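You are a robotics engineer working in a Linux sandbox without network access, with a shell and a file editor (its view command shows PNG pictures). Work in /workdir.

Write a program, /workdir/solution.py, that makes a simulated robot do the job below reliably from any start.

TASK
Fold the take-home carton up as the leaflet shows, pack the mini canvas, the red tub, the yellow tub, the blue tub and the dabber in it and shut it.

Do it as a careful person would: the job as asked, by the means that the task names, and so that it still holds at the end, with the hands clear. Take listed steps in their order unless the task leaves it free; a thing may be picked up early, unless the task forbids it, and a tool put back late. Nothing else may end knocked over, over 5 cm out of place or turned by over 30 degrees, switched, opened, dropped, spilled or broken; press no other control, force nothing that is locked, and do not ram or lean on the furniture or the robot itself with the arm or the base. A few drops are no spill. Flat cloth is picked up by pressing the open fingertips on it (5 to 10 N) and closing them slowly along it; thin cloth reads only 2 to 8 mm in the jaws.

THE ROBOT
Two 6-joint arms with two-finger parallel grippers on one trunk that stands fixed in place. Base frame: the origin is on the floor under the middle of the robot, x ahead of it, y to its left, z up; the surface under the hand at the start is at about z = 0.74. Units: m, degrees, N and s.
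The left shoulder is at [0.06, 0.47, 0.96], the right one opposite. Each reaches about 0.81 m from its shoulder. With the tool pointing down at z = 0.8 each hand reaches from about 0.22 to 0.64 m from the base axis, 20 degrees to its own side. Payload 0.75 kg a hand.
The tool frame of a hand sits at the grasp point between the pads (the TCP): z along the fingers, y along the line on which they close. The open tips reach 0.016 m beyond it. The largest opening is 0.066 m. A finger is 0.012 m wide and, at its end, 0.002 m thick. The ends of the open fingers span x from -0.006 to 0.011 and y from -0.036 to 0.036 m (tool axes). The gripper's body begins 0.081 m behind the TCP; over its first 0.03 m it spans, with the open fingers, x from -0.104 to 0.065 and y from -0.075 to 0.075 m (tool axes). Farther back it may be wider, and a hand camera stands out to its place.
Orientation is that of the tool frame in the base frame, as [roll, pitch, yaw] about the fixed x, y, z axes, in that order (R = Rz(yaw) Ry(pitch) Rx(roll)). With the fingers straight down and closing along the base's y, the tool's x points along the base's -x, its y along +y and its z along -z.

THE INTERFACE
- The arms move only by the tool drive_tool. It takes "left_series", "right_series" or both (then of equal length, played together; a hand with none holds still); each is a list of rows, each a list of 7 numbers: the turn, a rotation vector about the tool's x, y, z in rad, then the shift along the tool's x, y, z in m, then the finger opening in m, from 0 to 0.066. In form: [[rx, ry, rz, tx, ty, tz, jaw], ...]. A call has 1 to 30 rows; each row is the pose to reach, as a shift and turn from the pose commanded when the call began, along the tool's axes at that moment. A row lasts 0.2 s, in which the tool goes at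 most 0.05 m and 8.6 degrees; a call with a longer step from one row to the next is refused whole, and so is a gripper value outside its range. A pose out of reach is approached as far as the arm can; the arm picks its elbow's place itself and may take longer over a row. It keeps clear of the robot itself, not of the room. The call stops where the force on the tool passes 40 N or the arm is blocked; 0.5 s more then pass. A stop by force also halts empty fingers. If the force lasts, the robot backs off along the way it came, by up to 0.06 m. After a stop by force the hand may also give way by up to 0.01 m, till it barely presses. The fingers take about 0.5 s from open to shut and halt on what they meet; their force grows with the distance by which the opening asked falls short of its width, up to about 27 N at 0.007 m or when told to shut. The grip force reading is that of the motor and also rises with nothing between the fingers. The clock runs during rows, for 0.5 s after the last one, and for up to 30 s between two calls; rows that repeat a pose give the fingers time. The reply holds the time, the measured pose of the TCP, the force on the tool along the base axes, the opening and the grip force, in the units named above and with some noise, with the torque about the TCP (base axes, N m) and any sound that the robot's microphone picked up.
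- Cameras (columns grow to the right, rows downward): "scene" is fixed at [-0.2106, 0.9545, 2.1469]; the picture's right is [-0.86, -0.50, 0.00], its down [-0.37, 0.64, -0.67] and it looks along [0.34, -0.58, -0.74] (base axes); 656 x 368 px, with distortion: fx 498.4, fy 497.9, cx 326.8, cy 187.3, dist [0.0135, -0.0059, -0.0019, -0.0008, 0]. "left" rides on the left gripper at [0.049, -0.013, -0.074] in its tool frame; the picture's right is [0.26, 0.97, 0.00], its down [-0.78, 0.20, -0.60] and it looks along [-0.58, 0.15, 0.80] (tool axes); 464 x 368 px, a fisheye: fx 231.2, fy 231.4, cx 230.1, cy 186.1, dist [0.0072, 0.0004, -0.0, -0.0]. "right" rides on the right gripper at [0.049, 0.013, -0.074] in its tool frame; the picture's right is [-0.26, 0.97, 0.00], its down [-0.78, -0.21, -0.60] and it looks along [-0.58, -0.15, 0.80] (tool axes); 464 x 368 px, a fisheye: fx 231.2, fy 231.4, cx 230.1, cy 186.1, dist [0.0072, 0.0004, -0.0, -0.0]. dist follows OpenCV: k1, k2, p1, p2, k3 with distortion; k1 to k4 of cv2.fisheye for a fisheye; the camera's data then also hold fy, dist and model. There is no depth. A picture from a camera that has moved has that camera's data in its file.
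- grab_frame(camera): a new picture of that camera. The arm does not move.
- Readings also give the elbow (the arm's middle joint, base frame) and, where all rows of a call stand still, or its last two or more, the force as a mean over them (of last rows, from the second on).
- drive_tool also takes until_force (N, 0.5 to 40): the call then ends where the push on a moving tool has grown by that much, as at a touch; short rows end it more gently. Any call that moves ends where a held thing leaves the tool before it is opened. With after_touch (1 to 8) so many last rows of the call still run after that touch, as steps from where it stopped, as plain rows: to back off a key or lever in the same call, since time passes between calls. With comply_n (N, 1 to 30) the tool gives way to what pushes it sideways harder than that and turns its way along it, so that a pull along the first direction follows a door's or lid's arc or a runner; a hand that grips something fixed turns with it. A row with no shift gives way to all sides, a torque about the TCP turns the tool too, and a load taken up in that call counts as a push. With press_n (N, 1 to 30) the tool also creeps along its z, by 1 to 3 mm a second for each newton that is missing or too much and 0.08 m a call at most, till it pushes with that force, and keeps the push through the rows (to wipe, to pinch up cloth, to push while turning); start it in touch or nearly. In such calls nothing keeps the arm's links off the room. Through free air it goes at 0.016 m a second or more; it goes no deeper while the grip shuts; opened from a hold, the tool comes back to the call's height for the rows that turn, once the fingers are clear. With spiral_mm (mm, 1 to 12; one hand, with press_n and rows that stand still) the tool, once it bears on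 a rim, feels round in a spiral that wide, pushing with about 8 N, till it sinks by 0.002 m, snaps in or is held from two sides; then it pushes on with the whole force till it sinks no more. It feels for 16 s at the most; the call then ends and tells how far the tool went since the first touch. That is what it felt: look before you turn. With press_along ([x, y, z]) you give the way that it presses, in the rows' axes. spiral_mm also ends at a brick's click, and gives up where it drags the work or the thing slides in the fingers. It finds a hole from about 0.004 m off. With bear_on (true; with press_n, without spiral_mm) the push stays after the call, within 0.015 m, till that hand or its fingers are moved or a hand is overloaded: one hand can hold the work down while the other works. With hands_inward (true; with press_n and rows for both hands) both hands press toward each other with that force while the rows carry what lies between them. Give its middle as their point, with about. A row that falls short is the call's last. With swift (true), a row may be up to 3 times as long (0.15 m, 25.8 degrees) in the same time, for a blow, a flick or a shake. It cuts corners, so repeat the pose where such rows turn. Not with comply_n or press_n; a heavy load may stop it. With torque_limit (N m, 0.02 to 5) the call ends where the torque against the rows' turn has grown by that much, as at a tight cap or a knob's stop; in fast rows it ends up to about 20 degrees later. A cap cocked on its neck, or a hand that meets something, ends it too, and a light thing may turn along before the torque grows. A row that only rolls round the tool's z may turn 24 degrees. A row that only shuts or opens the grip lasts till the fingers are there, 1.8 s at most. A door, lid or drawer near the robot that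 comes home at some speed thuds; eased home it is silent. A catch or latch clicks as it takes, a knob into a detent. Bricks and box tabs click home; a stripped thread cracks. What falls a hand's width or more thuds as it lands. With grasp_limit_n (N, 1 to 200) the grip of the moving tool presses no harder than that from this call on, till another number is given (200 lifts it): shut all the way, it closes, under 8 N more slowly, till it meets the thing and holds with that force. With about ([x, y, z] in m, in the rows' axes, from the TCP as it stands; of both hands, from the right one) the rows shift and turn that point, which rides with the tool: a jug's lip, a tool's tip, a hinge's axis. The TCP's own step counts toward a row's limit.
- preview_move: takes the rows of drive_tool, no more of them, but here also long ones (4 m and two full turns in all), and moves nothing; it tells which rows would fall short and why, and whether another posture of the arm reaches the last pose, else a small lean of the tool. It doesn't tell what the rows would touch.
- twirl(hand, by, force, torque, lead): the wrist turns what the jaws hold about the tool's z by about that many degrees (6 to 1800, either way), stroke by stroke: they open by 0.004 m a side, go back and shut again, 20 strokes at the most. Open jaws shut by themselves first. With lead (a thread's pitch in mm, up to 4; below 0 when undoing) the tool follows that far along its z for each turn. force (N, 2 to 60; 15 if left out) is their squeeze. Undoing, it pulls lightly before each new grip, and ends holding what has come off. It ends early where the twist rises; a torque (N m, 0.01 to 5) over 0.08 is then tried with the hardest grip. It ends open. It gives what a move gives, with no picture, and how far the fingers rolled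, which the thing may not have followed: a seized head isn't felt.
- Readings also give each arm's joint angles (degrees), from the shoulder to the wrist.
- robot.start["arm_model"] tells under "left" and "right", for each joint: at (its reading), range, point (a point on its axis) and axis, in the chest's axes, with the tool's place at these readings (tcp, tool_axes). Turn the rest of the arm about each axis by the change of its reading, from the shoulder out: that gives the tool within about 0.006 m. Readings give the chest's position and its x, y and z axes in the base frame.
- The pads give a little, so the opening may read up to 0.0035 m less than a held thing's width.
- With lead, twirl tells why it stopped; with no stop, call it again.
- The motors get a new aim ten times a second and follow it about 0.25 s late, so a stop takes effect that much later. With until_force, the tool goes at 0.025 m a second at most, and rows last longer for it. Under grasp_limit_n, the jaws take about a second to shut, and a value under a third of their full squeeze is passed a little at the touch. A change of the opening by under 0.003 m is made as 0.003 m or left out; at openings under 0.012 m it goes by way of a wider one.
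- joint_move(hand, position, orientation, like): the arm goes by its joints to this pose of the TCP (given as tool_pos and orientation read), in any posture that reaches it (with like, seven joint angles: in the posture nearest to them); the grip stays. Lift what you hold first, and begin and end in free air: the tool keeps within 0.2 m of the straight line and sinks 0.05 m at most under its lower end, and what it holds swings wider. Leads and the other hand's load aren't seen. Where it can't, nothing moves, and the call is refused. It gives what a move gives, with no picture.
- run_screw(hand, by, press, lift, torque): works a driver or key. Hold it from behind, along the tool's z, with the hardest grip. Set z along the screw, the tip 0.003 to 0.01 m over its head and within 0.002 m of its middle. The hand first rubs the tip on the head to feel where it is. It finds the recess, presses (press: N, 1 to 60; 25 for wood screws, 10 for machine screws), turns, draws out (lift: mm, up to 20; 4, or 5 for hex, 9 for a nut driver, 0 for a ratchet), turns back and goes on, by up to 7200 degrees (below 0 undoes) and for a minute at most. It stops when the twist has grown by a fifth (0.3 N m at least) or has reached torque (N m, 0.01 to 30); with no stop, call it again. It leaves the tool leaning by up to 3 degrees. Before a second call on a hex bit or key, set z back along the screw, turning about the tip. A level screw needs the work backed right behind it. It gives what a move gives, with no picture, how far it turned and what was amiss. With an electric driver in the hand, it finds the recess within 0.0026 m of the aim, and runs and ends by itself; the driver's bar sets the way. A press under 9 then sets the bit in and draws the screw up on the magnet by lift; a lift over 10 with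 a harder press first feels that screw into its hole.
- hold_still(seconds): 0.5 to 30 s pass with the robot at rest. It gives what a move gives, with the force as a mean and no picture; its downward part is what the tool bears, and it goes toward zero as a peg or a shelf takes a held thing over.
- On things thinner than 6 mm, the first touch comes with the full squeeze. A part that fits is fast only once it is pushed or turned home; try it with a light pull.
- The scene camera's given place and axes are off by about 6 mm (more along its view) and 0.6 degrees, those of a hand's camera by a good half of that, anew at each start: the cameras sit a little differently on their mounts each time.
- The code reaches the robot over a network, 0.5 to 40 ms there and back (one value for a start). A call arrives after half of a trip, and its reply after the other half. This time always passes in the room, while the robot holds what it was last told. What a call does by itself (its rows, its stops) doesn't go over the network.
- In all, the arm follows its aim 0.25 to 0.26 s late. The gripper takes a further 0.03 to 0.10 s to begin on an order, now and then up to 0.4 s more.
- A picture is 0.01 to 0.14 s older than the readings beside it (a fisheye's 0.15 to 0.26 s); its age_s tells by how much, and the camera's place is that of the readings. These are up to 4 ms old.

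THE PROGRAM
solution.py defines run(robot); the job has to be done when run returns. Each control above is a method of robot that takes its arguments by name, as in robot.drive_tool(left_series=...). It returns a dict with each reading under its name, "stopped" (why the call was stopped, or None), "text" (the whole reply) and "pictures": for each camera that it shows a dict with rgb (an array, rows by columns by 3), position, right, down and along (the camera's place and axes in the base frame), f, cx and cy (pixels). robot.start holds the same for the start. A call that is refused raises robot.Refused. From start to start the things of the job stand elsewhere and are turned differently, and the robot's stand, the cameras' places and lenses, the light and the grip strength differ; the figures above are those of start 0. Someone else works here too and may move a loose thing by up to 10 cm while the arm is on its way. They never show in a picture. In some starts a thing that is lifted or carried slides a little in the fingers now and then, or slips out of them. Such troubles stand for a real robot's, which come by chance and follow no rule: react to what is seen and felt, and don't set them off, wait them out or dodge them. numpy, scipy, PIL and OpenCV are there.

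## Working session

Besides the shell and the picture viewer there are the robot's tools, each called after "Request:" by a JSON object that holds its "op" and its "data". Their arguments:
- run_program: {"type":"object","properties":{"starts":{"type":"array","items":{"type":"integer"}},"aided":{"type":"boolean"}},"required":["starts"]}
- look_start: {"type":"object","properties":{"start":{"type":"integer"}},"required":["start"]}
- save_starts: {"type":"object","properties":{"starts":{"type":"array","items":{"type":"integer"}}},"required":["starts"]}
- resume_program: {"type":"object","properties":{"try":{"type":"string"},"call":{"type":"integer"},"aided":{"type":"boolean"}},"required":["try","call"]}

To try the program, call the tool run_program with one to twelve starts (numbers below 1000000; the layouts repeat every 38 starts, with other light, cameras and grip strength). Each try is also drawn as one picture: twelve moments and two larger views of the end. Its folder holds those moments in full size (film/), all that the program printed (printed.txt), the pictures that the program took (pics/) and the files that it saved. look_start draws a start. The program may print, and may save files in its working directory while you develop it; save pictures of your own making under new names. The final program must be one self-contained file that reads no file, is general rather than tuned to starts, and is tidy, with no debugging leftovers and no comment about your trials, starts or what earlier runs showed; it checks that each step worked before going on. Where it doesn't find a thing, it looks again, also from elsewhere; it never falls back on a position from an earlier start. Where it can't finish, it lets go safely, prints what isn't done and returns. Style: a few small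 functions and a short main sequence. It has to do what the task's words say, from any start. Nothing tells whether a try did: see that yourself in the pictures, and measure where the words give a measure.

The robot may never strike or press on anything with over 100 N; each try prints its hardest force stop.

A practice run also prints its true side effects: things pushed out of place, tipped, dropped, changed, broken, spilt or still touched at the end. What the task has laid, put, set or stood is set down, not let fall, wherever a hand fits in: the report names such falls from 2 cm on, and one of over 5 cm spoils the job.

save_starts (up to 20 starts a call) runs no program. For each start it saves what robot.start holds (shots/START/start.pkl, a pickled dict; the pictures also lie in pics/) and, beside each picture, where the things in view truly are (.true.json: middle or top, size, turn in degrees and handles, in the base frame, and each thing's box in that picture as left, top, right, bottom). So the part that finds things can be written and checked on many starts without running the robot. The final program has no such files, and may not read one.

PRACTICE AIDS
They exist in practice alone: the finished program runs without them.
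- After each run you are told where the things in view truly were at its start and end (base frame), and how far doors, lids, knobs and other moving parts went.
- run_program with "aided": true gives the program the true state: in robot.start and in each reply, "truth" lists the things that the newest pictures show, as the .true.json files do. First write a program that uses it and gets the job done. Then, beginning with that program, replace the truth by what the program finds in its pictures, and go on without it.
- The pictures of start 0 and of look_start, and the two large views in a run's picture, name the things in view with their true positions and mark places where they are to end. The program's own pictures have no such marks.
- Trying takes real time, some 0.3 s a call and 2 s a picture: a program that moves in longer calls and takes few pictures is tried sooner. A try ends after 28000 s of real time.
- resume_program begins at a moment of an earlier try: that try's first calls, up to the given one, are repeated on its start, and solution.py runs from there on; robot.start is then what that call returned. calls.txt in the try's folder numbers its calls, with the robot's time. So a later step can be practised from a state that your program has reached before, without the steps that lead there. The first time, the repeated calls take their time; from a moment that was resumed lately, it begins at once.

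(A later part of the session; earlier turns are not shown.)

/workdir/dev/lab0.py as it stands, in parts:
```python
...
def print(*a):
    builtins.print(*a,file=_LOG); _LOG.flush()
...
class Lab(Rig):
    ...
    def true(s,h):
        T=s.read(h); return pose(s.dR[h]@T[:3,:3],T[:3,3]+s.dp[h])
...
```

```bash
cd /workdir; ls; ls dev scratch runs; wc -l dev/*.py; cat b.sh r.sh
```

```text
__pycache__
b.sh
dev
pics
r.sh
runs
scratch
shots
solution.py
start0
dev:
cam0.py
core0.py
e1.py
e2.py
e3.py
e4.py
e5.py
e6.py
e7.py
e8.py
e9.py
kin0.py
lab0.py
model0.py

runs:
002_start0
003_start0
004_start15
005_start15
006_start15
007_start15
008_start15
009_start15
010_start15
011_start15
012_start15
013_start15
014_start3
014_start41
014_start79
015_start3
015_start41
016_start3
017_start3
018_start3

scratch:
a.png
armfit.py
b.png
bundle.py
edge.py
fing.py
fing2.py
flatfit.py
geo.py
l.png
lib.py
lv.py
m.png
meanblank.npy
r.png
rect.py
t.py
v.py
   32 dev/cam0.py
   66 dev/core0.py
   24 dev/e1.py
   21 dev/e2.py
   15 dev/e3.py
   23 dev/e4.py
   18 dev/e5.py
   26 dev/e6.py
   21 dev/e7.py
   26 dev/e8.py
   24 dev/e9.py
   25 dev/kin0.py
  127 dev/lab0.py
   49 dev/model0.py
  497 total
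#!/bin/bash
cd /workdir/dev; cat core0.py cam0.py model0.py kin0.py lab0.py "$@" > ../solution.py; python3 -m py_compile ../solution.py
#!/bin/bash
# r.sh try call files...
T=$1; N=$2; shift 2; /workdir/b.sh "$@"
python3 - <<PY
import pickle,glob
S=pickle.load(open(sorted(glob.glob('/workdir/runs/$T*'))[-1]+'/states.pkl','rb'))
open('/workdir/solution.py','a').write('\nRESUME=($N,%r)\n'%S[$N])
PY
```

```bash
cd /workdir; cat dev/core0.py dev/cam0.py dev/model0.py dev/kin0.py
```

```text
import numpy as np, pickle, cv2
from scipy.spatial.transform import Rotation as Rot

HANDS = ('left', 'right')
def unit(v):
    v = np.asarray(v, float); return v / np.linalg.norm(v)
def rot(axis, deg): return Rot.from_rotvec(unit(axis) * np.radians(deg)).as_matrix()
def pose(R, p):
    T = np.eye(4); T[:3, :3] = R; T[:3, 3] = p; return T
def inv(T): return pose(T[:3, :3].T, -T[:3, :3].T @ T[:3, 3])
def apply(T, p): return np.asarray(p) @ T[:3, :3].T + T[:3, 3]
def aim(z, y):
    z = unit(z); y = unit(np.asarray(y, float) - z * np.dot(y, z)); return np.column_stack([np.cross(y, z), y, z])
def down(yaw=0, pitch=0, roll=0):
    return rot([0,0,1],yaw) @ rot([0,1,0],-pitch) @ rot([1,0,0],roll) @ np.diag([-1., 1, -1])

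class Rig:
    def __init__(s, robot):
        s.r = robot; s.last = robot.start; s.log=[]
        s.cmd = {h: s.read(h) for h in HANDS}
        s.jaw = {h: s.last[h+'_finger_gap'] for h in HANDS}
        s.jaw = {h: 0.066 if j>0.063 else (0.0 if j<0.004 else j) for h,j in s.jaw.items()}
        s.truth={}
        s.note(robot.start)
    def note(s, r):
        for t in r.get('truth') or []: s.truth[t['name'].replace('take-home ','').replace('carton ','')]=dict(t,clock=s.last['clock'])
    def read(s, h):
        return pose(Rot.from_euler('xyz', s.last[h+'_orientation'], degrees=True).as_matrix(), s.last[h+'_tool_pos'])
    def rows(s,h,path,jaws):
        I=inv(s.cmd[h]); out=[]
        for T,j in zip(path,jaws):
            D=I@T; out.append([float(x) for x in [*Rot.from_matrix(D[:3,:3]).as_rotvec(),*D[:3,3],j]])
        return out
    def play(s,paths,jaws=None,quiet=False,**kw):
        jaws=jaws or {}
        n=len(next(iter(paths.values())))
        J={h:(np.broadcast_to(jaws.get(h,s.jaw[h]),(n,))) for h in paths}
        for i in range(0,n,30):
            s.last=s.r.drive_tool(**{h+'_series':s.rows(h,P[i:i+30],J[h][i:i+30]) for h,P in paths.items()},**kw)
            s.note(s.last)
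            for h,P in paths.items():
                s.cmd[h]=P[i:i+30][-1]; s.jaw[h]=float(J[h][i:i+30][-1])
            extra=[l for l in s.last['text'].split('\n') if not l.startswith(('left_','right_','clock','chest','stops so far','left joints','right joints'))]
            if extra: print('   !!',extra)
            if s.last['stopped'] or 'out of reach' in s.last['text']:
                for h in paths: s.cmd[h]=s.read(h)
                break
        if not quiet:
            for h in paths:
                print(f"t={s.last['clock']:.1f}",h,'cmd',(paths[h][-1][:3,3]*1000).round(1),'err',((s.read(h)-paths[h][-1])[:3,3]*1000).round(1),'F',s.last[h+'_wrist_force'],'gap',s.last[h+'_finger_gap'],s.last['stopped'] or '')
        return s.last
    def line(s,A,B,v=0.035,w=7):
        rv=Rot.from_matrix(A[:3,:3].T@B[:3,:3]).as_rotvec(); d=B[:3,3]-A[:3,3]
        n=int(max(1,np.ceil(np.linalg.norm(d)/v),np.ceil(np.degrees(np.linalg.norm(rv))/w)))
        return [pose(A[:3,:3]@Rot.from_rotvec(rv*k/n).as_matrix(),A[:3,3]+d*k/n) for k in range(1,n+1)]
    def go(s,h,p=None,R=None,jaw=None,v=0.035,**kw):
        A=s.cmd[h]; B=pose(A[:3,:3] if R is None else R, A[:3,3] if p is None else p)
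        return s.play({h:s.line(A,B,v)},None if jaw is None else {h:jaw},**kw)
    def snap(s,cam,tag=''):
        r=s.r.grab_frame(camera=cam); s.note(r)
        P=r['pictures'][cam]
        s.log.append(dict(tag=tag,cam=cam,pic=P,read={k:v for k,v in s.last.items() if k not in('pictures','text')},truth=r.get('truth')))
        pickle.dump(s.log,open('log.pkl','wb'))
        return P
    def angles(s):
        return {k:t['now'] for k,t in s.truth.items() if 'now' in t and t['clock']==s.last['clock']}
class Cam:
    """A picture with its lens and its place (camera to base)."""
    def __init__(s, pic):
        s.rgb = pic['rgb']; s.fish = pic.get('model') == 'fisheye'
        s.f = np.array([pic['f'], pic.get('fy', pic['f'])]); s.c = np.array([pic['cx'], pic['cy']])
        s.k = np.zeros(5); d = np.asarray(pic.get('dist', []), float); s.k[:len(d)] = d
        R = np.column_stack([pic['right'], pic['down'], pic['along']])
        s.T = pose(Rot.from_matrix(R).as_matrix(), pic['position'])
    def lens(s, q):
        q = np.asarray(q, float); k = s.k
        if s.fish:
            r = np.hypot(q[..., 0], q[..., 1]) + 1e-12; t = np.arctan2(r, q[..., 2]); t2 = t * t
            xy = q[..., :2] * (t * (1 + t2 * (k[0] + t2 * (k[1] + t2 * (k[2] + t2 * k[3])))) / r)[..., None]
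        else:
            z = np.maximum(q[..., 2], 1e-3); x, y = q[..., 0] / z, q[..., 1] / z; r2 = np.minimum(x * x + y * y, 3)
            g = 1 + r2 * (k[0] + r2 * (k[1] + r2 * k[4]))
            xy = np.stack([x * g + 2 * k[2] * x * y + k[3] * (r2 + 2 * x * x), y * g + k[2] * (r2 + 2 * y * y) + 2 * k[3] * x * y], -1)
        return xy * s.f + s.c
    def project(s, p, T=None):
        return s.lens(apply(inv(s.T if T is None else T), p))
    def ray(s, uv):
        xy = (np.asarray(uv, float) - s.c) / s.f; g = xy.copy()
        for _ in range(8):
            if s.fish:
                t = np.linalg.norm(g, axis=-1, keepdims=True) + 1e-12
                q = np.concatenate([g / t * np.sin(t), np.cos(t)], -1)
            else: q = np.concatenate([g, np.ones_like(g[..., :1])], -1)
            g = g + xy - (s.lens(q) - s.c) / s.f
        return q / np.linalg.norm(q, axis=-1, keepdims=True)
    def on_plane(s, uv, z, T=None):
        T = s.T if T is None else T; d = s.ray(uv) @ T[:3, :3].T
        return T[:3, 3] + d * ((z - T[2, 3]) / d[..., 2])[..., None]
from scipy import ndimage
TABLE_Z = 0.74
CARD = 0.0028
def _mirror(half): return half + [(-u, v) for u, v in half[::-1]]
def _blank():
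    """name: (parent, point on the crease, crease axis, outline), in mm on the flat blank."""
    P = {'base': (None, (0, 0), (1, 0), _mirror([(91.5, -96.5), (91.5, 96.5)])),
         'front': ('base', (0, -96.5), (-1, 0), _mirror([(93.6, -144.7), (93.6, -96.5)])),
         'top': ('front', (0, -144.7), (-1, 0), _mirror([(89.7, -151.5), (90, -144.7)])),
         'inner': ('top', (0, -151.5), (-1, 0), _mirror([(32.5, -196.1), (35, -199), (66, -199), (68.5, -196.1), (86.6, -196.1), (89.7, -151.5)])),
         'back': ('base', (0, 96.5), (1, 0), _mirror([(92, 96.5), (92, 144.5)])),
         'lid': ('back', (0, 144.5), (1, 0), _mirror([(86.7, 144.5), (86.7, 327.7)])),
         'flap': ('lid', (0, 327.7), (1, 0), _mirror([(81.5, 327.7), (69.5, 366.4)]))}
    for n, s in (('L', -1), ('R', 1)):
        f = lambda pts: [(s * u, v) for u, v in pts][::s]
        P['side' + n] = ('base', (s * 91.5, 0), (0, -s), f([(91.5, -93.3), (140, -93.3), (140, 93.3), (91.5, 93.3)]))
        P['fear' + n] = ('side' + n, (0, -93.3), (-1, 0), f([(95.3, -152), (128, -152), (138.1, -133), (138.1, -93.3), (95.3, -93.3)]))
        P['bear' + n] = ('side' + n, (0, 93.3), (1, 0), f([(95.3, 93.3), (138.1, 93.3), (138.1, 128), (128, 147.1), (95.3, 147.1)]))
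        P['wing' + n] = ('lid', (s * 86.7, 0), (0, -s), f([(86.7, 149.2), (97, 152.4), (107, 160.6), (117, 173.6), (127.3, 193), (127.3, 304.5), (86.7, 320.2)]))
    return {n: (p, np.array([*h, 0]) / 1000 + [0, 0, CARD / 2], np.array([*a, 0.]), np.array(o) / 1000) for n, (p, h, a, o) in P.items()}
PANELS = _blank()
SLOTS = [np.array([(s * 33, -92.1), (s * 69.5, -92.1), (s * 69.5, -87.3), (s * 33, -87.3)][::s]) / 1000 for s in (-1, 1)]

def fold(angles):
    """Each panel's place in the carton's frame at these crease angles."""
    F = {'base': np.eye(4)}
    for n, (parent, h, axis, _) in PANELS.items():
        if parent:
            R = rot(axis, angles.get(n, 0.)); F[n] = F[parent] @ pose(R, h - R @ h)
    return F

def inside(poly, q):
    a, b = poly, np.roll(poly, -1, 0); x, y = q[:, :1], q[:, 1:2]
    cross = ((a[:, 1] > y) != (b[:, 1] > y)) & (x < (b[:, 0] - a[:, 0]) * (y - a[:, 1]) / (b[:, 1] - a[:, 1] + 1e-12) + a[:, 0])
    return cross.sum(1) % 2 == 1

def rim_points(step=0.004):
    """Points on the blank's cut outline: panel, place, outward normal."""
    out = []
    for n, (_, _, _, o) in PANELS.items():
        for a, b in zip(o, np.roll(o, -1, 0)):
            L = np.linalg.norm(b - a); d = (b - a) / L; k = int(L / step)
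            for t in (np.arange(k) + .5) / max(k, 1):
                out.append((n, a + (b - a) * t, np.array([d[1], -d[0]])))
    names, p, nrm = (np.array(x) for x in zip(*out))
    gap = np.ones(len(p))
    for off in (0.006, 0.001):
        for _, _, _, o in PANELS.values(): gap[inside(o, p + off * nrm)] = off
    return names, p, nrm, gap
SHOULDER = {'left': np.array([0.06, 0.47, 0.96]), 'right': np.array([0.06, -0.47, 0.96])}
UPPER, KINK, FORE, HAND = np.hypot(0.3, 0.06), np.degrees(np.arctan(0.2)), 0.3, 0.1997
X, Y, Z = np.eye(3)
TOOL = np.array([[0, 0, 1], [0, 1, 0], [-1, 0, 0.]])
def joints_of(h, reading):
    q = np.delete(np.array(reading[h + '_joint angles'], float), 2)
    return q * ([-1, 1, 1, -1, 1, -1] if h == 'left' else 1)
def chain(h, q):
    """Tool pose, and each joint's point and axis."""
    R0 = rot(Z, q[0]); s = SHOULDER[h]
    e = s + R0 @ rot(Y, q[1] + KINK) @ Z * UPPER
    R2 = R0 @ rot(Y, q[1] + q[2] - 90); w = e + R2[:, 0] * FORE
    R3 = R2 @ rot(X, q[3]); R5 = R3 @ rot(Y, q[4]) @ rot(X, q[5])
    return pose(R5 @ TOOL, w + R5[:, 0] * HAND), np.array([s, s, e, w, w, w]), np.array([Z, R0[:, 1], R0[:, 1], R2[:, 0], R3[:, 1], R5[:, 0]])
def solve(h, T, like=None):
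    d = T[:3, 3] - HAND * T[:3, 2] - SHOULDER[h]; L = np.linalg.norm(d)
    q0 = np.degrees(np.arctan2(d[1], d[0]))
    bend = np.degrees(np.arccos(np.clip((L * L - UPPER ** 2 - FORE ** 2) / (2 * UPPER * FORE), -1, 1)))
    lean = np.degrees(np.arctan2(np.hypot(d[0], d[1]), d[2]) - np.arctan2(FORE * np.sin(np.radians(bend)), UPPER + FORE * np.cos(np.radians(bend))))
    q1, q2 = lean - KINK, bend + KINK
    M = (rot(Z, q0) @ rot(Y, q1 + q2 - 90)).T @ T[:3, :3] @ TOOL.T
    q4 = np.degrees(np.arccos(np.clip(M[0, 0], -1, 1))); q3 = np.degrees(np.arctan2(M[1, 0], -M[2, 0])); q5 = np.degrees(np.arctan2(M[0, 1], M[0, 2]))
    q = np.array([q0, q1, q2, q3, q4, q5])
    if like is not None and like[4] < 0: q[3:] = (q3 + 360) % 360 - 180, -q4, (q5 + 360) % 360 - 180
    return q, L
```

```bash
cd /workdir; cat dev/lab0.py; cat dev/e9.py; cat scratch/lv.py scratch/lib.py
```

```text
import builtins
_LOG=open('log.txt','w')
def print(*a):
    builtins.print(*a,file=_LOG); _LOG.flush()
np.set_printoptions(suppress=True,linewidth=200)
def finger_wire(gap):
    pts=[];tan=[]
    for s in(-1,1):
        d=np.linspace(2,50,20); pts.append(np.c_[-1.18-.346*d,s*(gap*500+.03+.092*d),16-d]); tan.append(np.tile([-.346*s,.092,-s],(20,1)))
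        k=np.linspace(.2,.8,6); pts.append(np.c_[-1.18+9.75*k,s*(gap*500+.03)+0*k,16+0*k]); tan.append(np.tile([-s,0,0],(6,1)))
        d=np.linspace(2,35,20); pts.append(np.c_[8.57+.209*d,s*(gap*500+2.2+.406*d),16-d]); tan.append(np.tile([-.209*s,-.406,s],(20,1)))
    return np.vstack(pts)/1000,np.vstack(tan)
def fit_mount(c,M0,gap):
    p,t3=finger_wire(gap); x=np.zeros(6); prior=np.array([.0035]*3+[.005]*3)
    M=lambda x: pose(Rot.from_rotvec(x[3:]).as_matrix()@M0[:3,:3],M0[:3,3]+x[:3])
    for W in [25,15,8,4,3,2]:
        uv=c.project(p,M(x)); t=c.project(p+t3*1e-4,M(x))-uv; t/=np.linalg.norm(t,axis=1)[:,None]; n=-np.c_[t[:,1],-t[:,0]]
        g=cv2.GaussianBlur(np.minimum(c.rgb.max(2),255 if W<5 else 110).astype(np.float32),(0,0),0.7)
        s=np.arange(-W-1,W+1.01,.5); q=(uv[:,None]+n[:,None]*s[None,:,None]).astype(np.float32)
        pr=cv2.remap(g,q[...,0],q[...,1],cv2.INTER_LINEAR); e0=np.clip(pr[:,2:]-pr[:,:-2],0,None); e=e0*(pr[:,1:-1]<170); s=s[1:-1]
        j=(e*np.exp(-.5*(s/W)**2)).argmax(1); w=(e0*(abs(np.arange(len(s))-j[:,None])<=3))**2
        tgt=uv+n*((w*s).sum(1)/(w.sum(1)+1e-9))[:,None]; ok=e.max(1)>5
        for it in range(6):
            f=lambda x:((c.project(p,M(x))-tgt)*n).sum(1)
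            r=f(x); J=np.stack([(f(x+1e-5*np.eye(6)[i])-r)/1e-5 for i in range(6)],1)
            sg=max(.5,W/4); w=ok/(1+(r/sg)**2)/sg**2
            x=x-np.linalg.solve(J.T@(J*w[:,None])+np.diag(prior**-2),J.T@(w*r)+x/prior**2)
    return M(x),np.median(abs(f(x)))
NAMES,RP,RN,GAP=rim_points()
def twist(x,c):
    R=Rot.from_rotvec(x[:3]).as_matrix(); return pose(R,c-R@c+x[3:6])
def fit_flat(cam,T0,skip=(),widths=(30,20,12,7,4,3,2,2),verbose=False):
    """T0: camera in carton frame"""
    g=cam.rgb.astype(np.float32); g=np.log(g[...,0]+8)
    dark=ndimage.binary_dilation(ndimage.binary_opening(cam.rgb.max(2)<85,np.ones((4,4))),iterations=4)
    m=(GAP>0.5)&~np.isin(NAMES,list(skip))
    p=np.c_[RP[m],np.full(m.sum(),CARD)]; n3=np.c_[RN[m],np.zeros(m.sum())]; t3=np.cross([0,0,1],n3)
    x=np.zeros(6); c=apply(T0,[0,0,0.08])
    prior=np.array([0.06]*3+[0.015]*3)
    for W in widths:
        gs=cv2.GaussianBlur(g,(0,0),0.6+W/15)
        T=twist(x,c)@T0
        uv=cam.project(p,T); t=cam.project(p+t3*1e-3,T)-uv; t/=np.linalg.norm(t,axis=1)[:,None]
        n=np.c_[t[:,1],-t[:,0]]; n*=np.sign(((cam.project(p+n3*1e-3,T)-uv)*n).sum(1))[:,None]
        s=np.arange(-W-1,W+1.01,0.5)
        q=(uv[:,None]+n[:,None]*s[None,:,None]).astype(np.float32)
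        prof=cv2.remap(gs,q[...,0],q[...,1],cv2.INTER_LINEAR,borderValue=0)
        bad=cv2.remap(dark.astype(np.float32),q[...,0],q[...,1],cv2.INTER_LINEAR,borderValue=1)>0
        e=(prof[:,:-2]-prof[:,2:]); e[bad[:,1:-1]|bad[:,2:]|bad[:,:-2]]=0; e=np.clip(e,0,None); s=s[1:-1]
        ok=~bad[:,len(s)//2+1]
        ee=np.minimum(e,0.15)*np.exp(-0.5*(s/(W*0.8))**2)
        k=(ee+0.01*e).argmax(1); 
        win=np.abs(np.arange(len(s))[None]-k[:,None])<=3
        w2=(e*win)**2; d=(w2*s).sum(1)/(w2.sum(1)+1e-12)
        ok&=e[np.arange(len(k)),k]>0.02
        tgt=uv+n*d[:,None]
        for it in range(4):
            f=lambda x:((cam.project(p,twist(x,c)@T0)-tgt)*n).sum(1)
            r=f(x); J=np.stack([(f(x+1e-5*np.eye(6)[i])-r)/1e-5 for i in range(6)],1)
            sg=max(0.5,W/4); w=ok/(1+(r/sg)**2)**2/sg**2/4
            H=J.T@(J*w[:,None])+np.diag(prior**-2); x=x-np.linalg.solve(H,J.T@(w*r)+x/prior**2)
    r=f(x)
    return twist(x,c)@T0, dict(n=int((ok&(abs(r)<1)).sum()),vis=int((~bad[:,len(s)//2+1]).sum()),rms=float(np.sqrt(np.mean(r[ok&(abs(r)<1.5)]**2))),cov=np.linalg.inv(H),c=c)
NICE={'left side':'sideL','right side':'sideR','left front ear':'fearL','right front ear':'fearR','left back ear':'bearL','right back ear':'bearR','front wall':'front','wall top':'top','inner wall':'inner','back wall':'back','lid':'lid','lid flap':'flap','left lid wing':'wingL','right lid wing':'wingR'}
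TIPX=0.0037
def tip(side=0,gap=0.): return np.array([TIPX,side*(gap/2+0.001),0.016])
class Lab(Rig):
    def __init__(s,robot,mount=None):
        super().__init__(robot); s.M={}; s.dR={h:np.eye(3) for h in HANDS}; s.dp={h:np.zeros(3) for h in HANDS}
        for h in HANDS:
            if mount: s.M[h]=np.array(mount[h]); continue
            c=Cam(robot.start['pictures'][h]); s.M[h],e=fit_mount(c,inv(s.read(h))@c.T,s.last[h+'_finger_gap']); print('mount',h,e,s.M[h].round(5).tolist())
    @property
    def C(s):
        t=s.truth['carton']; return pose(rot(Z,t['yaw']),[*t['centre'][:2],TABLE_Z])
    def true(s,h):
        T=s.read(h); return pose(s.dR[h]@T[:3,:3],T[:3,3]+s.dp[h])
    def see(s,h,tag='',skip=()):
        P=s.snap(h,tag); c=Cam(P); C=s.C
        T,info=fit_flat(c,inv(C)@s.true(h)@s.M[h],skip)
        T=C@T@inv(s.M[h]); R=s.read(h)
        good=info['n']>60 and info['n']>0.6*info['vis']
        if good: s.dR[h]=T[:3,:3]@R[:3,:3].T; s.dp[h]=T[:3,3]-R[:3,3]
        print('see',h,tag,info['n'],info['vis'],round(info['rms'],2),np.degrees(Rot.from_matrix(s.dR[h]).as_rotvec()).round(1),(s.dp[h]*1000).round(1),'sd',(np.sqrt(np.diag(info['cov']))[3:]*1000).round(1),'' if good else 'BAD')
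    def at(s,p,R,pt):
        """world tool pose with tool point pt at carton point p (mm), R in the carton frame"""
        C=s.C; R=C[:3,:3]@R; return pose(R,apply(C,np.array(p)/1000)-R@pt)
    def raw(s,h,T): return pose(s.dR[h].T@T[:3,:3],T[:3,3]-s.dp[h])
    def put(s,h,T,jaw=None,n=2,v=0.035):
        W=s.raw(h,T); A=s.cmd[h]; q0=solve(h,A)[0]; q1,L=solve(h,W)
        if q1[1]>67 or abs(q1[5])>170: print('  reach?',h,q1.round(0),round(L,3))
        for k in range(1,90):
            P=[pose(chain(h,q0+(q1-q0)*t)[0][:3,:3] if t<1 else W[:3,:3],A[:3,3]+(W[:3,3]-A[:3,3])*t) for t in np.arange(1,k+1)/k]
            if all(np.linalg.norm((b-a)[:3,3])<v and Rot.from_matrix(a[:3,:3].T@b[:3,:3]).magnitude()<0.14 for a,b in zip([A]+P,P)): break
        s.play({h:P},None if jaw is None else {h:jaw},quiet=True)
        for i in range(n):
            e=W[:3,3]-s.read(h)[:3,3]
            if np.linalg.norm(e)<0.0007: break
            s.go(h,s.cmd[h][:3,3]+e,quiet=True)
    def where(s,h,pt): return (apply(inv(s.C)@s.true(h),pt)*1000).round(1)
    def shift(s,h,d,v=0.01,**kw): return s.go(h,s.cmd[h][:3,3]+s.C[:3,:3]@np.array(d)/1000,v=v,quiet=True,**kw)
    def state(s,tag,h,pt):
        a={NICE[k]:v for k,v in s.angles().items() if abs(v)>0.5}
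        print(f"#{s.r.n} {tag} t={s.last['clock']:.1f} tip",s.where(h,pt),'F',(s.C[:3,:3].T@s.last[h+'_wrist_force']).round(0),a,s.truth['carton']['centre'],s.truth['carton']['yaw'],s.truth['carton']['tilt'],s.last['stopped'] or '')
def lean(az,tilt,roll=0):
    """Fingers pointing down, tipped by tilt toward azimuth az. roll 0: closing line level and camera underneath."""
    return rot(Z,az)@rot(Y,-tilt)@np.diag([-1.,1,-1])@rot(Z,roll)
class Counted:
    """Counts calls and keeps the rig's state before each, for resuming."""
    def __init__(s,robot,n=0): s._r=robot; s.n=n; s.start=robot.start; s.Refused=robot.Refused; s.rig=None; s.states={}
    def keep(s):
        s.states[s.n]=pickle.dumps({k:v for k,v in s.rig.__dict__.items() if k not in('r','log')}|{'last':{k:v for k,v in s.rig.last.items() if k!='pictures'}})
    def save(s): s.keep(); pickle.dump(s.states,open('states.pkl','wb'))
    def __getattr__(s,name):
        def call(**kw):
            s.keep(); s.n+=1; return getattr(s._r,name)(**kw)
        return call
def run(robot):
    st=globals().get('RESUME'); r=Counted(robot,st[0] if st else 0)
    if st:
        g=Lab.__new__(Lab); g.__dict__.update(pickle.loads(st[1])); g.r=r; g.log=[]
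    else: g=Lab(r)
    r.rig=g
    try: main(g)
    except Exception:
        import traceback; print(traceback.format_exc())
    r.save()
def main(g):
    h='right'; G=lambda: f'gap {g.last[h+"_finger_gap"]*1000:.1f} grip {g.last[h+"_grasp_force"]} M {(g.C[:3,:3].T@g.last[h+"_ft_torque"]).round(2)}'
    vv=-25
    def Rf(t):
        t=np.radians(t); n=np.array([np.sin(t),0,np.cos(t)]); d=np.array([np.cos(t),0,-np.sin(t)])
        return aim(d,-n)
    C=g.C
    def P(t,a,pt,dz=0):
        r=np.radians(t); R=C[:3,:3]@Rf(t); return g.raw(h,pose(R,apply(C,np.array([-91.5-a*np.cos(r),vv,1.4+dz+a*np.sin(r)])/1000)-R@pt))
    def to(t,a,jaw,dz=0,wait=0):
        L=g.line(g.cmd[h],P(t,a,tip(),dz)); g.play({h:L+L[-1:]*wait},{h:jaw},quiet=True)
    lo=1; T=P(50,14,tip(lo,0.066),5)
    g.play({h:g.line(g.cmd[h],T,0.015)},quiet=True); g.state('lifted',h,tip(lo,0.066))
    gs=np.linspace(0.066,0,9)[1:]
    g.play({h:[P(50,14,tip(lo,max(x,0.003)),3) for x in [*gs,0,0,0,0]]},{h:[*gs,0,0,0,0]},quiet=True); g.state('pinched '+G(),h,tip())
    for top,rel in ((105,80),(130,100)):
        to(top,12,0.,0,3); g.state(f'top {top} '+G(),h,tip())
        to(rel,14,0.); g.state(f'back {rel} '+G(),h,tip())
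        to(rel,14,0.05,0,2); g.snap(h,'free'); g.state('free',h,tip())
        if top<130:
            gs=[.04,.03,.02,.01,0,0,0,0,0]; to(rel,9,0.05)
            g.play({h:[P(rel,9,tip(-lo,min(max(x,0.003),.02))) for x in gs]},{h:gs},quiet=True); g.state('pinched '+G(),h,tip())
    to(95,75,0.05); g.state('out',h,tip())
    g.last=g.r.hold_still(seconds=3); g.note(g.last); g.state('wait',h,tip())
#!/usr/bin/env python3
import sys,cv2,numpy as np,pickle,glob
# usage: lv.py run scale cols tags...
run,sc,cols=sys.argv[1],float(sys.argv[2]),int(sys.argv[3])
run=sorted(glob.glob(f'/workdir/runs/{run}*'))[-1]
L=pickle.load(open(run+'/log.pkl','rb'))
tags=sys.argv[4:]
ims=[]
for i,e in enumerate(L):
    if tags and e['tag'] not in tags and str(i) not in tags: continue
    im=e['pic']['rgb'][:,:,::-1].copy()
    if e['cam']!='scene': im=cv2.rotate(im,cv2.ROTATE_180)
    im=cv2.resize(im,None,fx=sc,fy=sc,interpolation=cv2.INTER_CUBIC if sc>=1 else cv2.INTER_AREA)
    cv2.putText(im,f"{i} {e['cam']} {e['tag']}",(4,14),0,0.5,(0,255,255),1)
    ims.append(im)
H=max(i.shape[0] for i in ims);W=max(i.shape[1] for i in ims)
ims=[np.pad(i,((0,H-i.shape[0]),(0,W-i.shape[1]),(0,0))) for i in ims]
while len(ims)%cols: ims.append(np.zeros((H,W,3),np.uint8))
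cv2.imwrite('/workdir/scratch/a.png',np.vstack([np.hstack(ims[i:i+cols]) for i in range(0,len(ims),cols)]))
import sys,os
_d='/workdir/dev/'
for f in ('core0','cam0','model0','kin0'): exec(open(_d+f+'.py').read())
np.set_printoptions(suppress=True,linewidth=200,precision=4)
```

View /workdir/start0/pics/000_scene.png

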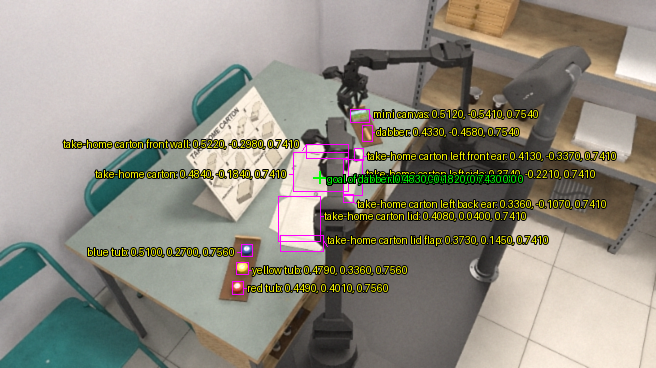

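```bash
cd /workdir; cat runs/018_start3/log.txt; cat runs/018_start3/calls.txt | tail -20 | cut -c1-200; cat runs/018_start3/printed.txt | head; python3 -c "
import json
d=json.load(open('shots/0/pics/000_scene.true.json'))
for t in d['things']: print(t)
"
```

```text
#15 lifted t=16.2 tip [-113.1  -19.3   14.4] F [-2. -8.  2.] {} [0.469, -0.11, 0.758] -5.0 7 
#16 pinched gap 8.4 grip 23.9 M [-0.19 -0.27  0.13] t=19.1 tip [-118.4  -18.9   18.8] F [1. 2. 4.] {'sideL': 18.0, 'sideR': 1.6} [0.481, -0.107, 0.745] -5.0 2 
#17 top 105 gap 9.9 grip 28.6 M [-0.52 -0.68 -0.02] t=21.8 tip [-98.  -23.2  33.4] F [ -5. -10.  25.] {'sideL': 67.9, 'sideR': 1.3} [0.48, -0.101, 0.741] -4.0 0 
#18 back 80 gap 9.6 grip 28.1 M [-0.32 -0.41  0.09] t=23.1 tip [-110.   -21.1   25.7] F [ 3.  4. 14.] {'sideL': 44.5, 'sideR': 1.3} [0.482, -0.101, 0.741] -6.0 0 
#20 free t=24.5 tip [-116.3  -27.7   15.2] F [ 1. -1.  3.] {'sideL': 32.5, 'sideR': 1.3} [0.482, -0.101, 0.742] -6.0 0 
#22 pinched gap 16.8 grip 32.1 M [-0.06 -0.43 -0.15] t=27.9 tip [-114.3  -26.5   15.3] F [-4. -8. 14.] {'sideL': 28.2, 'sideR': 1.2} [0.475, -0.103, 0.742] -8.0 0 
#23 top 130 gap 15.1 grip 31.9 M [-0.44 -0.43 -0.27] t=30.6 tip [-92.1 -28.6  33.5] F [-3. -8. 24.] {'sideL': 81.0, 'sideR': 1.1} [0.478, -0.098, 0.741] -7.0 0 
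#24 back 100 gap 13.9 grip 32.3 M [-0.33 -0.16 -0.01] t=32.2 tip [-105.2  -28.1   27.5] F [ 1. -1. 18.] {'sideL': 54.6, 'sideR': 1.1} [0.478, -0.098, 0.741] -7.0 0 
#26 free t=33.5 tip [-107.5  -31.7   15.2] F [1. 1. 2.] {'sideL': 39.5, 'sideR': 1.1} [0.478, -0.098, 0.742] -7.0 0 
#27 out t=34.4 tip [-104.5  -34.8   65.8] F [ 7.  8. -2.] {'sideL': 39.5, 'sideR': 1.1} [0.478, -0.098, 0.742] -7.0 0 
#28 wait t=37.9 tip [-105.2  -35.6   66.2] F [ 5.  7. -3.] {'sideL': 39.5, 'sideR': 1.1} [0.478, -0.098, 0.742] -7.0 0 
9 10.9 s grab_frame
10 11.9 s drive_tool
11 12.8 s drive_tool
12 13.5 s drive_tool
13 13.5 s grab_frame
14 14.9 s drive_tool
15 16.2 s drive_tool
16 19.1 s drive_tool
17 21.8 s drive_tool
18 23.1 s drive_tool
19 24.5 s drive_tool
20 24.5 s grab_frame
21 25.2 s drive_tool
22 27.9 s drive_tool
23 30.6 s drive_tool
24 32.2 s drive_tool
25 33.5 s drive_tool
26 33.5 s grab_frame
27 34.4 s drive_tool
28 37.9 s hold_still
{'name': 'take-home carton', 'centre': [0.484, -0.184, 0.741], 'size': [0.183, 0.193, 0.003], 'yaw': 19.0, 'tilt': 0, 'foot_top_z': [0.74, 0.743], 'box': [293, 152, 348, 191]}
{'name': 'mini canvas', 'centre': [0.512, -0.541, 0.754], 'size': [0.07, 0.05, 0.016], 'yaw': -134.0, 'tilt': 0, 'foot_top_z': [0.746, 0.762], 'box': [350, 109, 369, 122]}
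{'name': 'take-home carton inside', 'top': [0.483, -0.182, 0.743], 'size': [0.156, 0.156], 'yaw': 19.0}
{'name': 'red tub', 'centre': [0.449, 0.401, 0.756], 'size': [0.036, 0.036, 0.02], 'yaw': -155.0, 'tilt': 0, 'foot_top_z': [0.746, 0.766], 'box': [232, 281, 243, 294]}
{'name': 'yellow tub', 'centre': [0.479, 0.336, 0.756], 'size': [0.036, 0.036, 0.02], 'yaw': -115.0, 'tilt': 0, 'foot_top_z': [0.746, 0.766], 'box': [236, 262, 248, 274]}
{'name': 'blue tub', 'centre': [0.51, 0.27, 0.756], 'size': [0.036, 0.036, 0.02], 'yaw': -75.0, 'tilt': 0, 'foot_top_z': [0.746, 0.766], 'box': [241, 244, 252, 256]}
{'name': 'dabber', 'centre': [0.433, -0.458, 0.754], 'size': [0.09, 0.017, 0.017], 'yaw': -44.0, 'tilt': 0, 'foot_top_z': [0.746, 0.763], 'box': [362, 125, 372, 141]}
{'name': 'take-home carton left side', 'centre': [0.374, -0.221, 0.741], 'moves': 'turns', 'axis': [-0.32, 0.95, 0.0], 'pivot': [0.397, -0.213, 0.741], 'now': 0.0, 'shut_open': [90.0, 0.0], 'box': [343, 159, 362, 195]}
{'name': 'take-home carton left front ear', 'centre': [0.413, -0.337, 0.741], 'handles': [[0.43, -0.355, 0.741]], 'moves': 'turns', 'axis': [-0.95, -0.32, 0.0], 'pivot': [0.403, -0.309, 0.741], 'now': -0.0, 'shut_open': [90.0, 0.0], 'box': [354, 148, 363, 160]}
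{'name': 'take-home carton front wall', 'centre': [0.522, -0.298, 0.741], 'moves': 'turns', 'axis': [-0.95, -0.32, 0.0], 'pivot': [0.514, -0.275, 0.741], 'now': -0.0, 'shut_open': [90.0, 0.0], 'box': [306, 144, 348, 158]}
{'name': 'take-home carton left lid wing', 'centre': [0.307, 0.01, 0.741], 'handles': [[0.291, 0.016, 0.741]], 'moves': 'turns', 'axis': [-0.32, 0.95, 0.0], 'pivot': [0.326, 0.013, 0.741], 'now': 0.0, 'shut_open': [90.0, 0.0]}
{'name': 'take-home carton wall top', 'centre': [0.531, -0.324, 0.741], 'moves': 'turns', 'axis': [-0.95, -0.32, 0.0], 'pivot': [0.53, -0.321, 0.741], 'now': -0.0, 'shut_open': [90.0, 0.0]}
{'name': 'take-home carton left back ear', 'centre': [0.336, -0.107, 0.741], 'handles': [[0.338, -0.084, 0.741]], 'moves': 'turns', 'axis': [0.95, 0.32, 0.0], 'pivot': [0.344, -0.132, 0.741], 'now': 0.0, 'shut_open': [90.0, 0.0], 'box': [343, 194, 353, 202]}
{'name': 'take-home carton inner wall', 'centre': [0.539, -0.35, 0.741], 'handles': [[0.544, -0.364, 0.741]], 'moves': 'turns', 'axis': [-0.95, -0.32, 0.0], 'pivot': [0.532, -0.327, 0.741], 'now': 0.0, 'shut_open': [90.0, 0.0]}
{'name': 'take-home carton lid flap', 'centre': [0.373, 0.145, 0.741], 'handles': [[0.369, 0.157, 0.741]], 'moves': 'turns', 'axis': [0.95, 0.32, 0.0], 'pivot': [0.379, 0.127, 0.741], 'now': 0.0, 'shut_open': [90.0, 0.0], 'box': [280, 235, 323, 251]}
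{'name': 'take-home carton lid', 'centre': [0.408, 0.04, 0.741], 'moves': 'turns', 'axis': [0.95, 0.32, 0.0], 'pivot': [0.437, -0.047, 0.741], 'now': 0.0, 'shut_open': [90.0, 0.0], 'box': [278, 196, 320, 241]}
```

```bash
cd /workdir; ls runs/002_start0 runs/002_start0/pics runs/003_start0/pics pics | head -60; python3 - <<'E'
import json,glob
seen={}
for f in glob.glob('shots/*/pics/*.true.json'):
    for t in json.load(open(f))['things']:
        seen.setdefault(t['name'],t)
for k,t in seen.items(): print({a:b for a,b in t.items() if a not in('box','centre','pivot','axis')})
E
```

```text
pics:

runs/002_start0:
calls.txt
film
film.png
pics
printed.txt
solution.py

runs/002_start0/pics:
000_left.json
000_left.png
000_right.json
000_right.png
000_scene.json
000_scene.png
003_left.json
003_left.png
006_left.json
006_left.png
008_left.json
008_left.png
010_left.json
010_left.png
013_scene.json
013_scene.png
015_right.json
015_right.png
017_right.json
017_right.png
020_right.json
020_right.png

runs/003_start0/pics:
000_left.json
000_left.png
000_right.json
000_right.png
000_scene.json
000_scene.png
003_right.json
003_right.png
006_right.json
006_right.png
008_right.json
008_right.png
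013_right.json
013_right.png
016_right.json
016_right.png
020_right.json
020_right.png
023_right.json
023_right.png
028_left.json
028_left.png
032_left.json
032_left.png
035_left.json
{'name': 'take-home carton', 'size': [0.183, 0.193, 0.003], 'yaw': -6.0, 'tilt': 0, 'foot_top_z': [0.74, 0.743]}
{'name': 'mini canvas', 'size': [0.07, 0.05, 0.016], 'yaw': -26.0, 'tilt': 0, 'foot_top_z': [0.746, 0.762]}
{'name': 'take-home carton inside', 'top': [0.48, -0.108, 0.743], 'size': [0.156, 0.156], 'yaw': -6.0}
{'name': 'red tub', 'size': [0.036, 0.036, 0.02], 'yaw': -79.0, 'tilt': 0, 'foot_top_z': [0.746, 0.766]}
{'name': 'yellow tub', 'size': [0.036, 0.036, 0.02], 'yaw': -39.0, 'tilt': 0, 'foot_top_z': [0.746, 0.766]}
{'name': 'blue tub', 'size': [0.036, 0.036, 0.02], 'yaw': 1.0, 'tilt': 0, 'foot_top_z': [0.746, 0.766]}
{'name': 'dabber', 'size': [0.09, 0.017, 0.017], 'yaw': 64.0, 'tilt': 0, 'foot_top_z': [0.746, 0.763]}
{'name': 'take-home carton left lid wing', 'handles': [[0.389, 0.153, 0.741]], 'moves': 'turns', 'now': 0.0, 'shut_open': [90.0, 0.0]}
{'name': 'take-home carton left front ear', 'handles': [[0.359, -0.242, 0.741]], 'moves': 'turns', 'now': -0.0, 'shut_open': [90.0, 0.0]}
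{'name': 'take-home carton front wall', 'moves': 'turns', 'now': -0.0, 'shut_open': [90.0, 0.0]}
{'name': 'take-home carton wall top', 'moves': 'turns', 'now': -0.0, 'shut_open': [90.0, 0.0]}
{'name': 'take-home carton left back ear', 'handles': [[0.39, 0.042, 0.741]], 'moves': 'turns', 'now': 0.0, 'shut_open': [90.0, 0.0]}
{'name': 'take-home carton inner wall', 'handles': [[0.459, -0.299, 0.741]], 'moves': 'turns', 'now': 0.0, 'shut_open': [90.0, 0.0]}
{'name': 'take-home carton left side', 'moves': 'turns', 'now': -0.0, 'shut_open': [90.0, 0.0]}
{'name': 'take-home carton lid', 'moves': 'turns', 'now': 0.0, 'shut_open': [90.0, 0.0]}
{'name': 'take-home carton back wall', 'moves': 'turns', 'now': -0.0, 'shut_open': [90.0, 0.0]}
{'name': 'take-home carton right front ear', 'handles': [[0.475, -0.207, 0.741]], 'moves': 'turns', 'now': -0.0, 'shut_open': [90.0, 0.0]}
{'name': 'take-home carton right side', 'moves': 'turns', 'now': 0.0, 'shut_open': [90.0, 0.0]}
{'name': 'take-home carton lid flap', 'handles': [[0.476, 0.246, 0.741]], 'moves': 'turns', 'now': 0.0, 'shut_open': [90.0, 0.0]}
{'name': 'tub board', 'size': [0.09, 0.24, 0.018], 'yaw': 132.0, 'tilt': 0, 'foot_top_z': [0.74, 0.758]}
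{'name': 'take-home carton right lid wing', 'handles': [[0.508, 0.13, 0.741]], 'moves': 'turns', 'now': 0.0, 'shut_open': [90.0, 0.0]}
{'name': 'take-home carton right back ear', 'handles': [[0.468, 0.059, 0.741]], 'moves': 'turns', 'now': 0.0, 'shut_open': [90.0, 0.0]}
```

```bash
cd /workdir; python3 - <<'E'
import cv2,glob,numpy as np
fs=sorted(glob.glob('runs/002_start0/pics/*left.png')+glob.glob('runs/002_start0/pics/*right.png'))
ims=[cv2.rotate(cv2.imread(f),cv2.ROTATE_180) for f in fs]
ims=[cv2.resize(i,None,fx=.7,fy=.7) for i in ims]
while len(ims)%3: ims.append(ims[0]*0)
cv2.imwrite('scratch/a.png',np.vstack([np.hstack(ims[i:i+3]) for i in range(0,len(ims),3)]))
print(fs)
E
```

```text
['runs/002_start0/pics/000_left.png', 'runs/002_start0/pics/000_right.png', 'runs/002_start0/pics/003_left.png', 'runs/002_start0/pics/006_left.png', 'runs/002_start0/pics/008_left.png', 'runs/002_start0/pics/010_left.png', 'runs/002_start0/pics/015_right.png', 'runs/002_start0/pics/017_right.png', 'runs/002_start0/pics/020_right.png']
```

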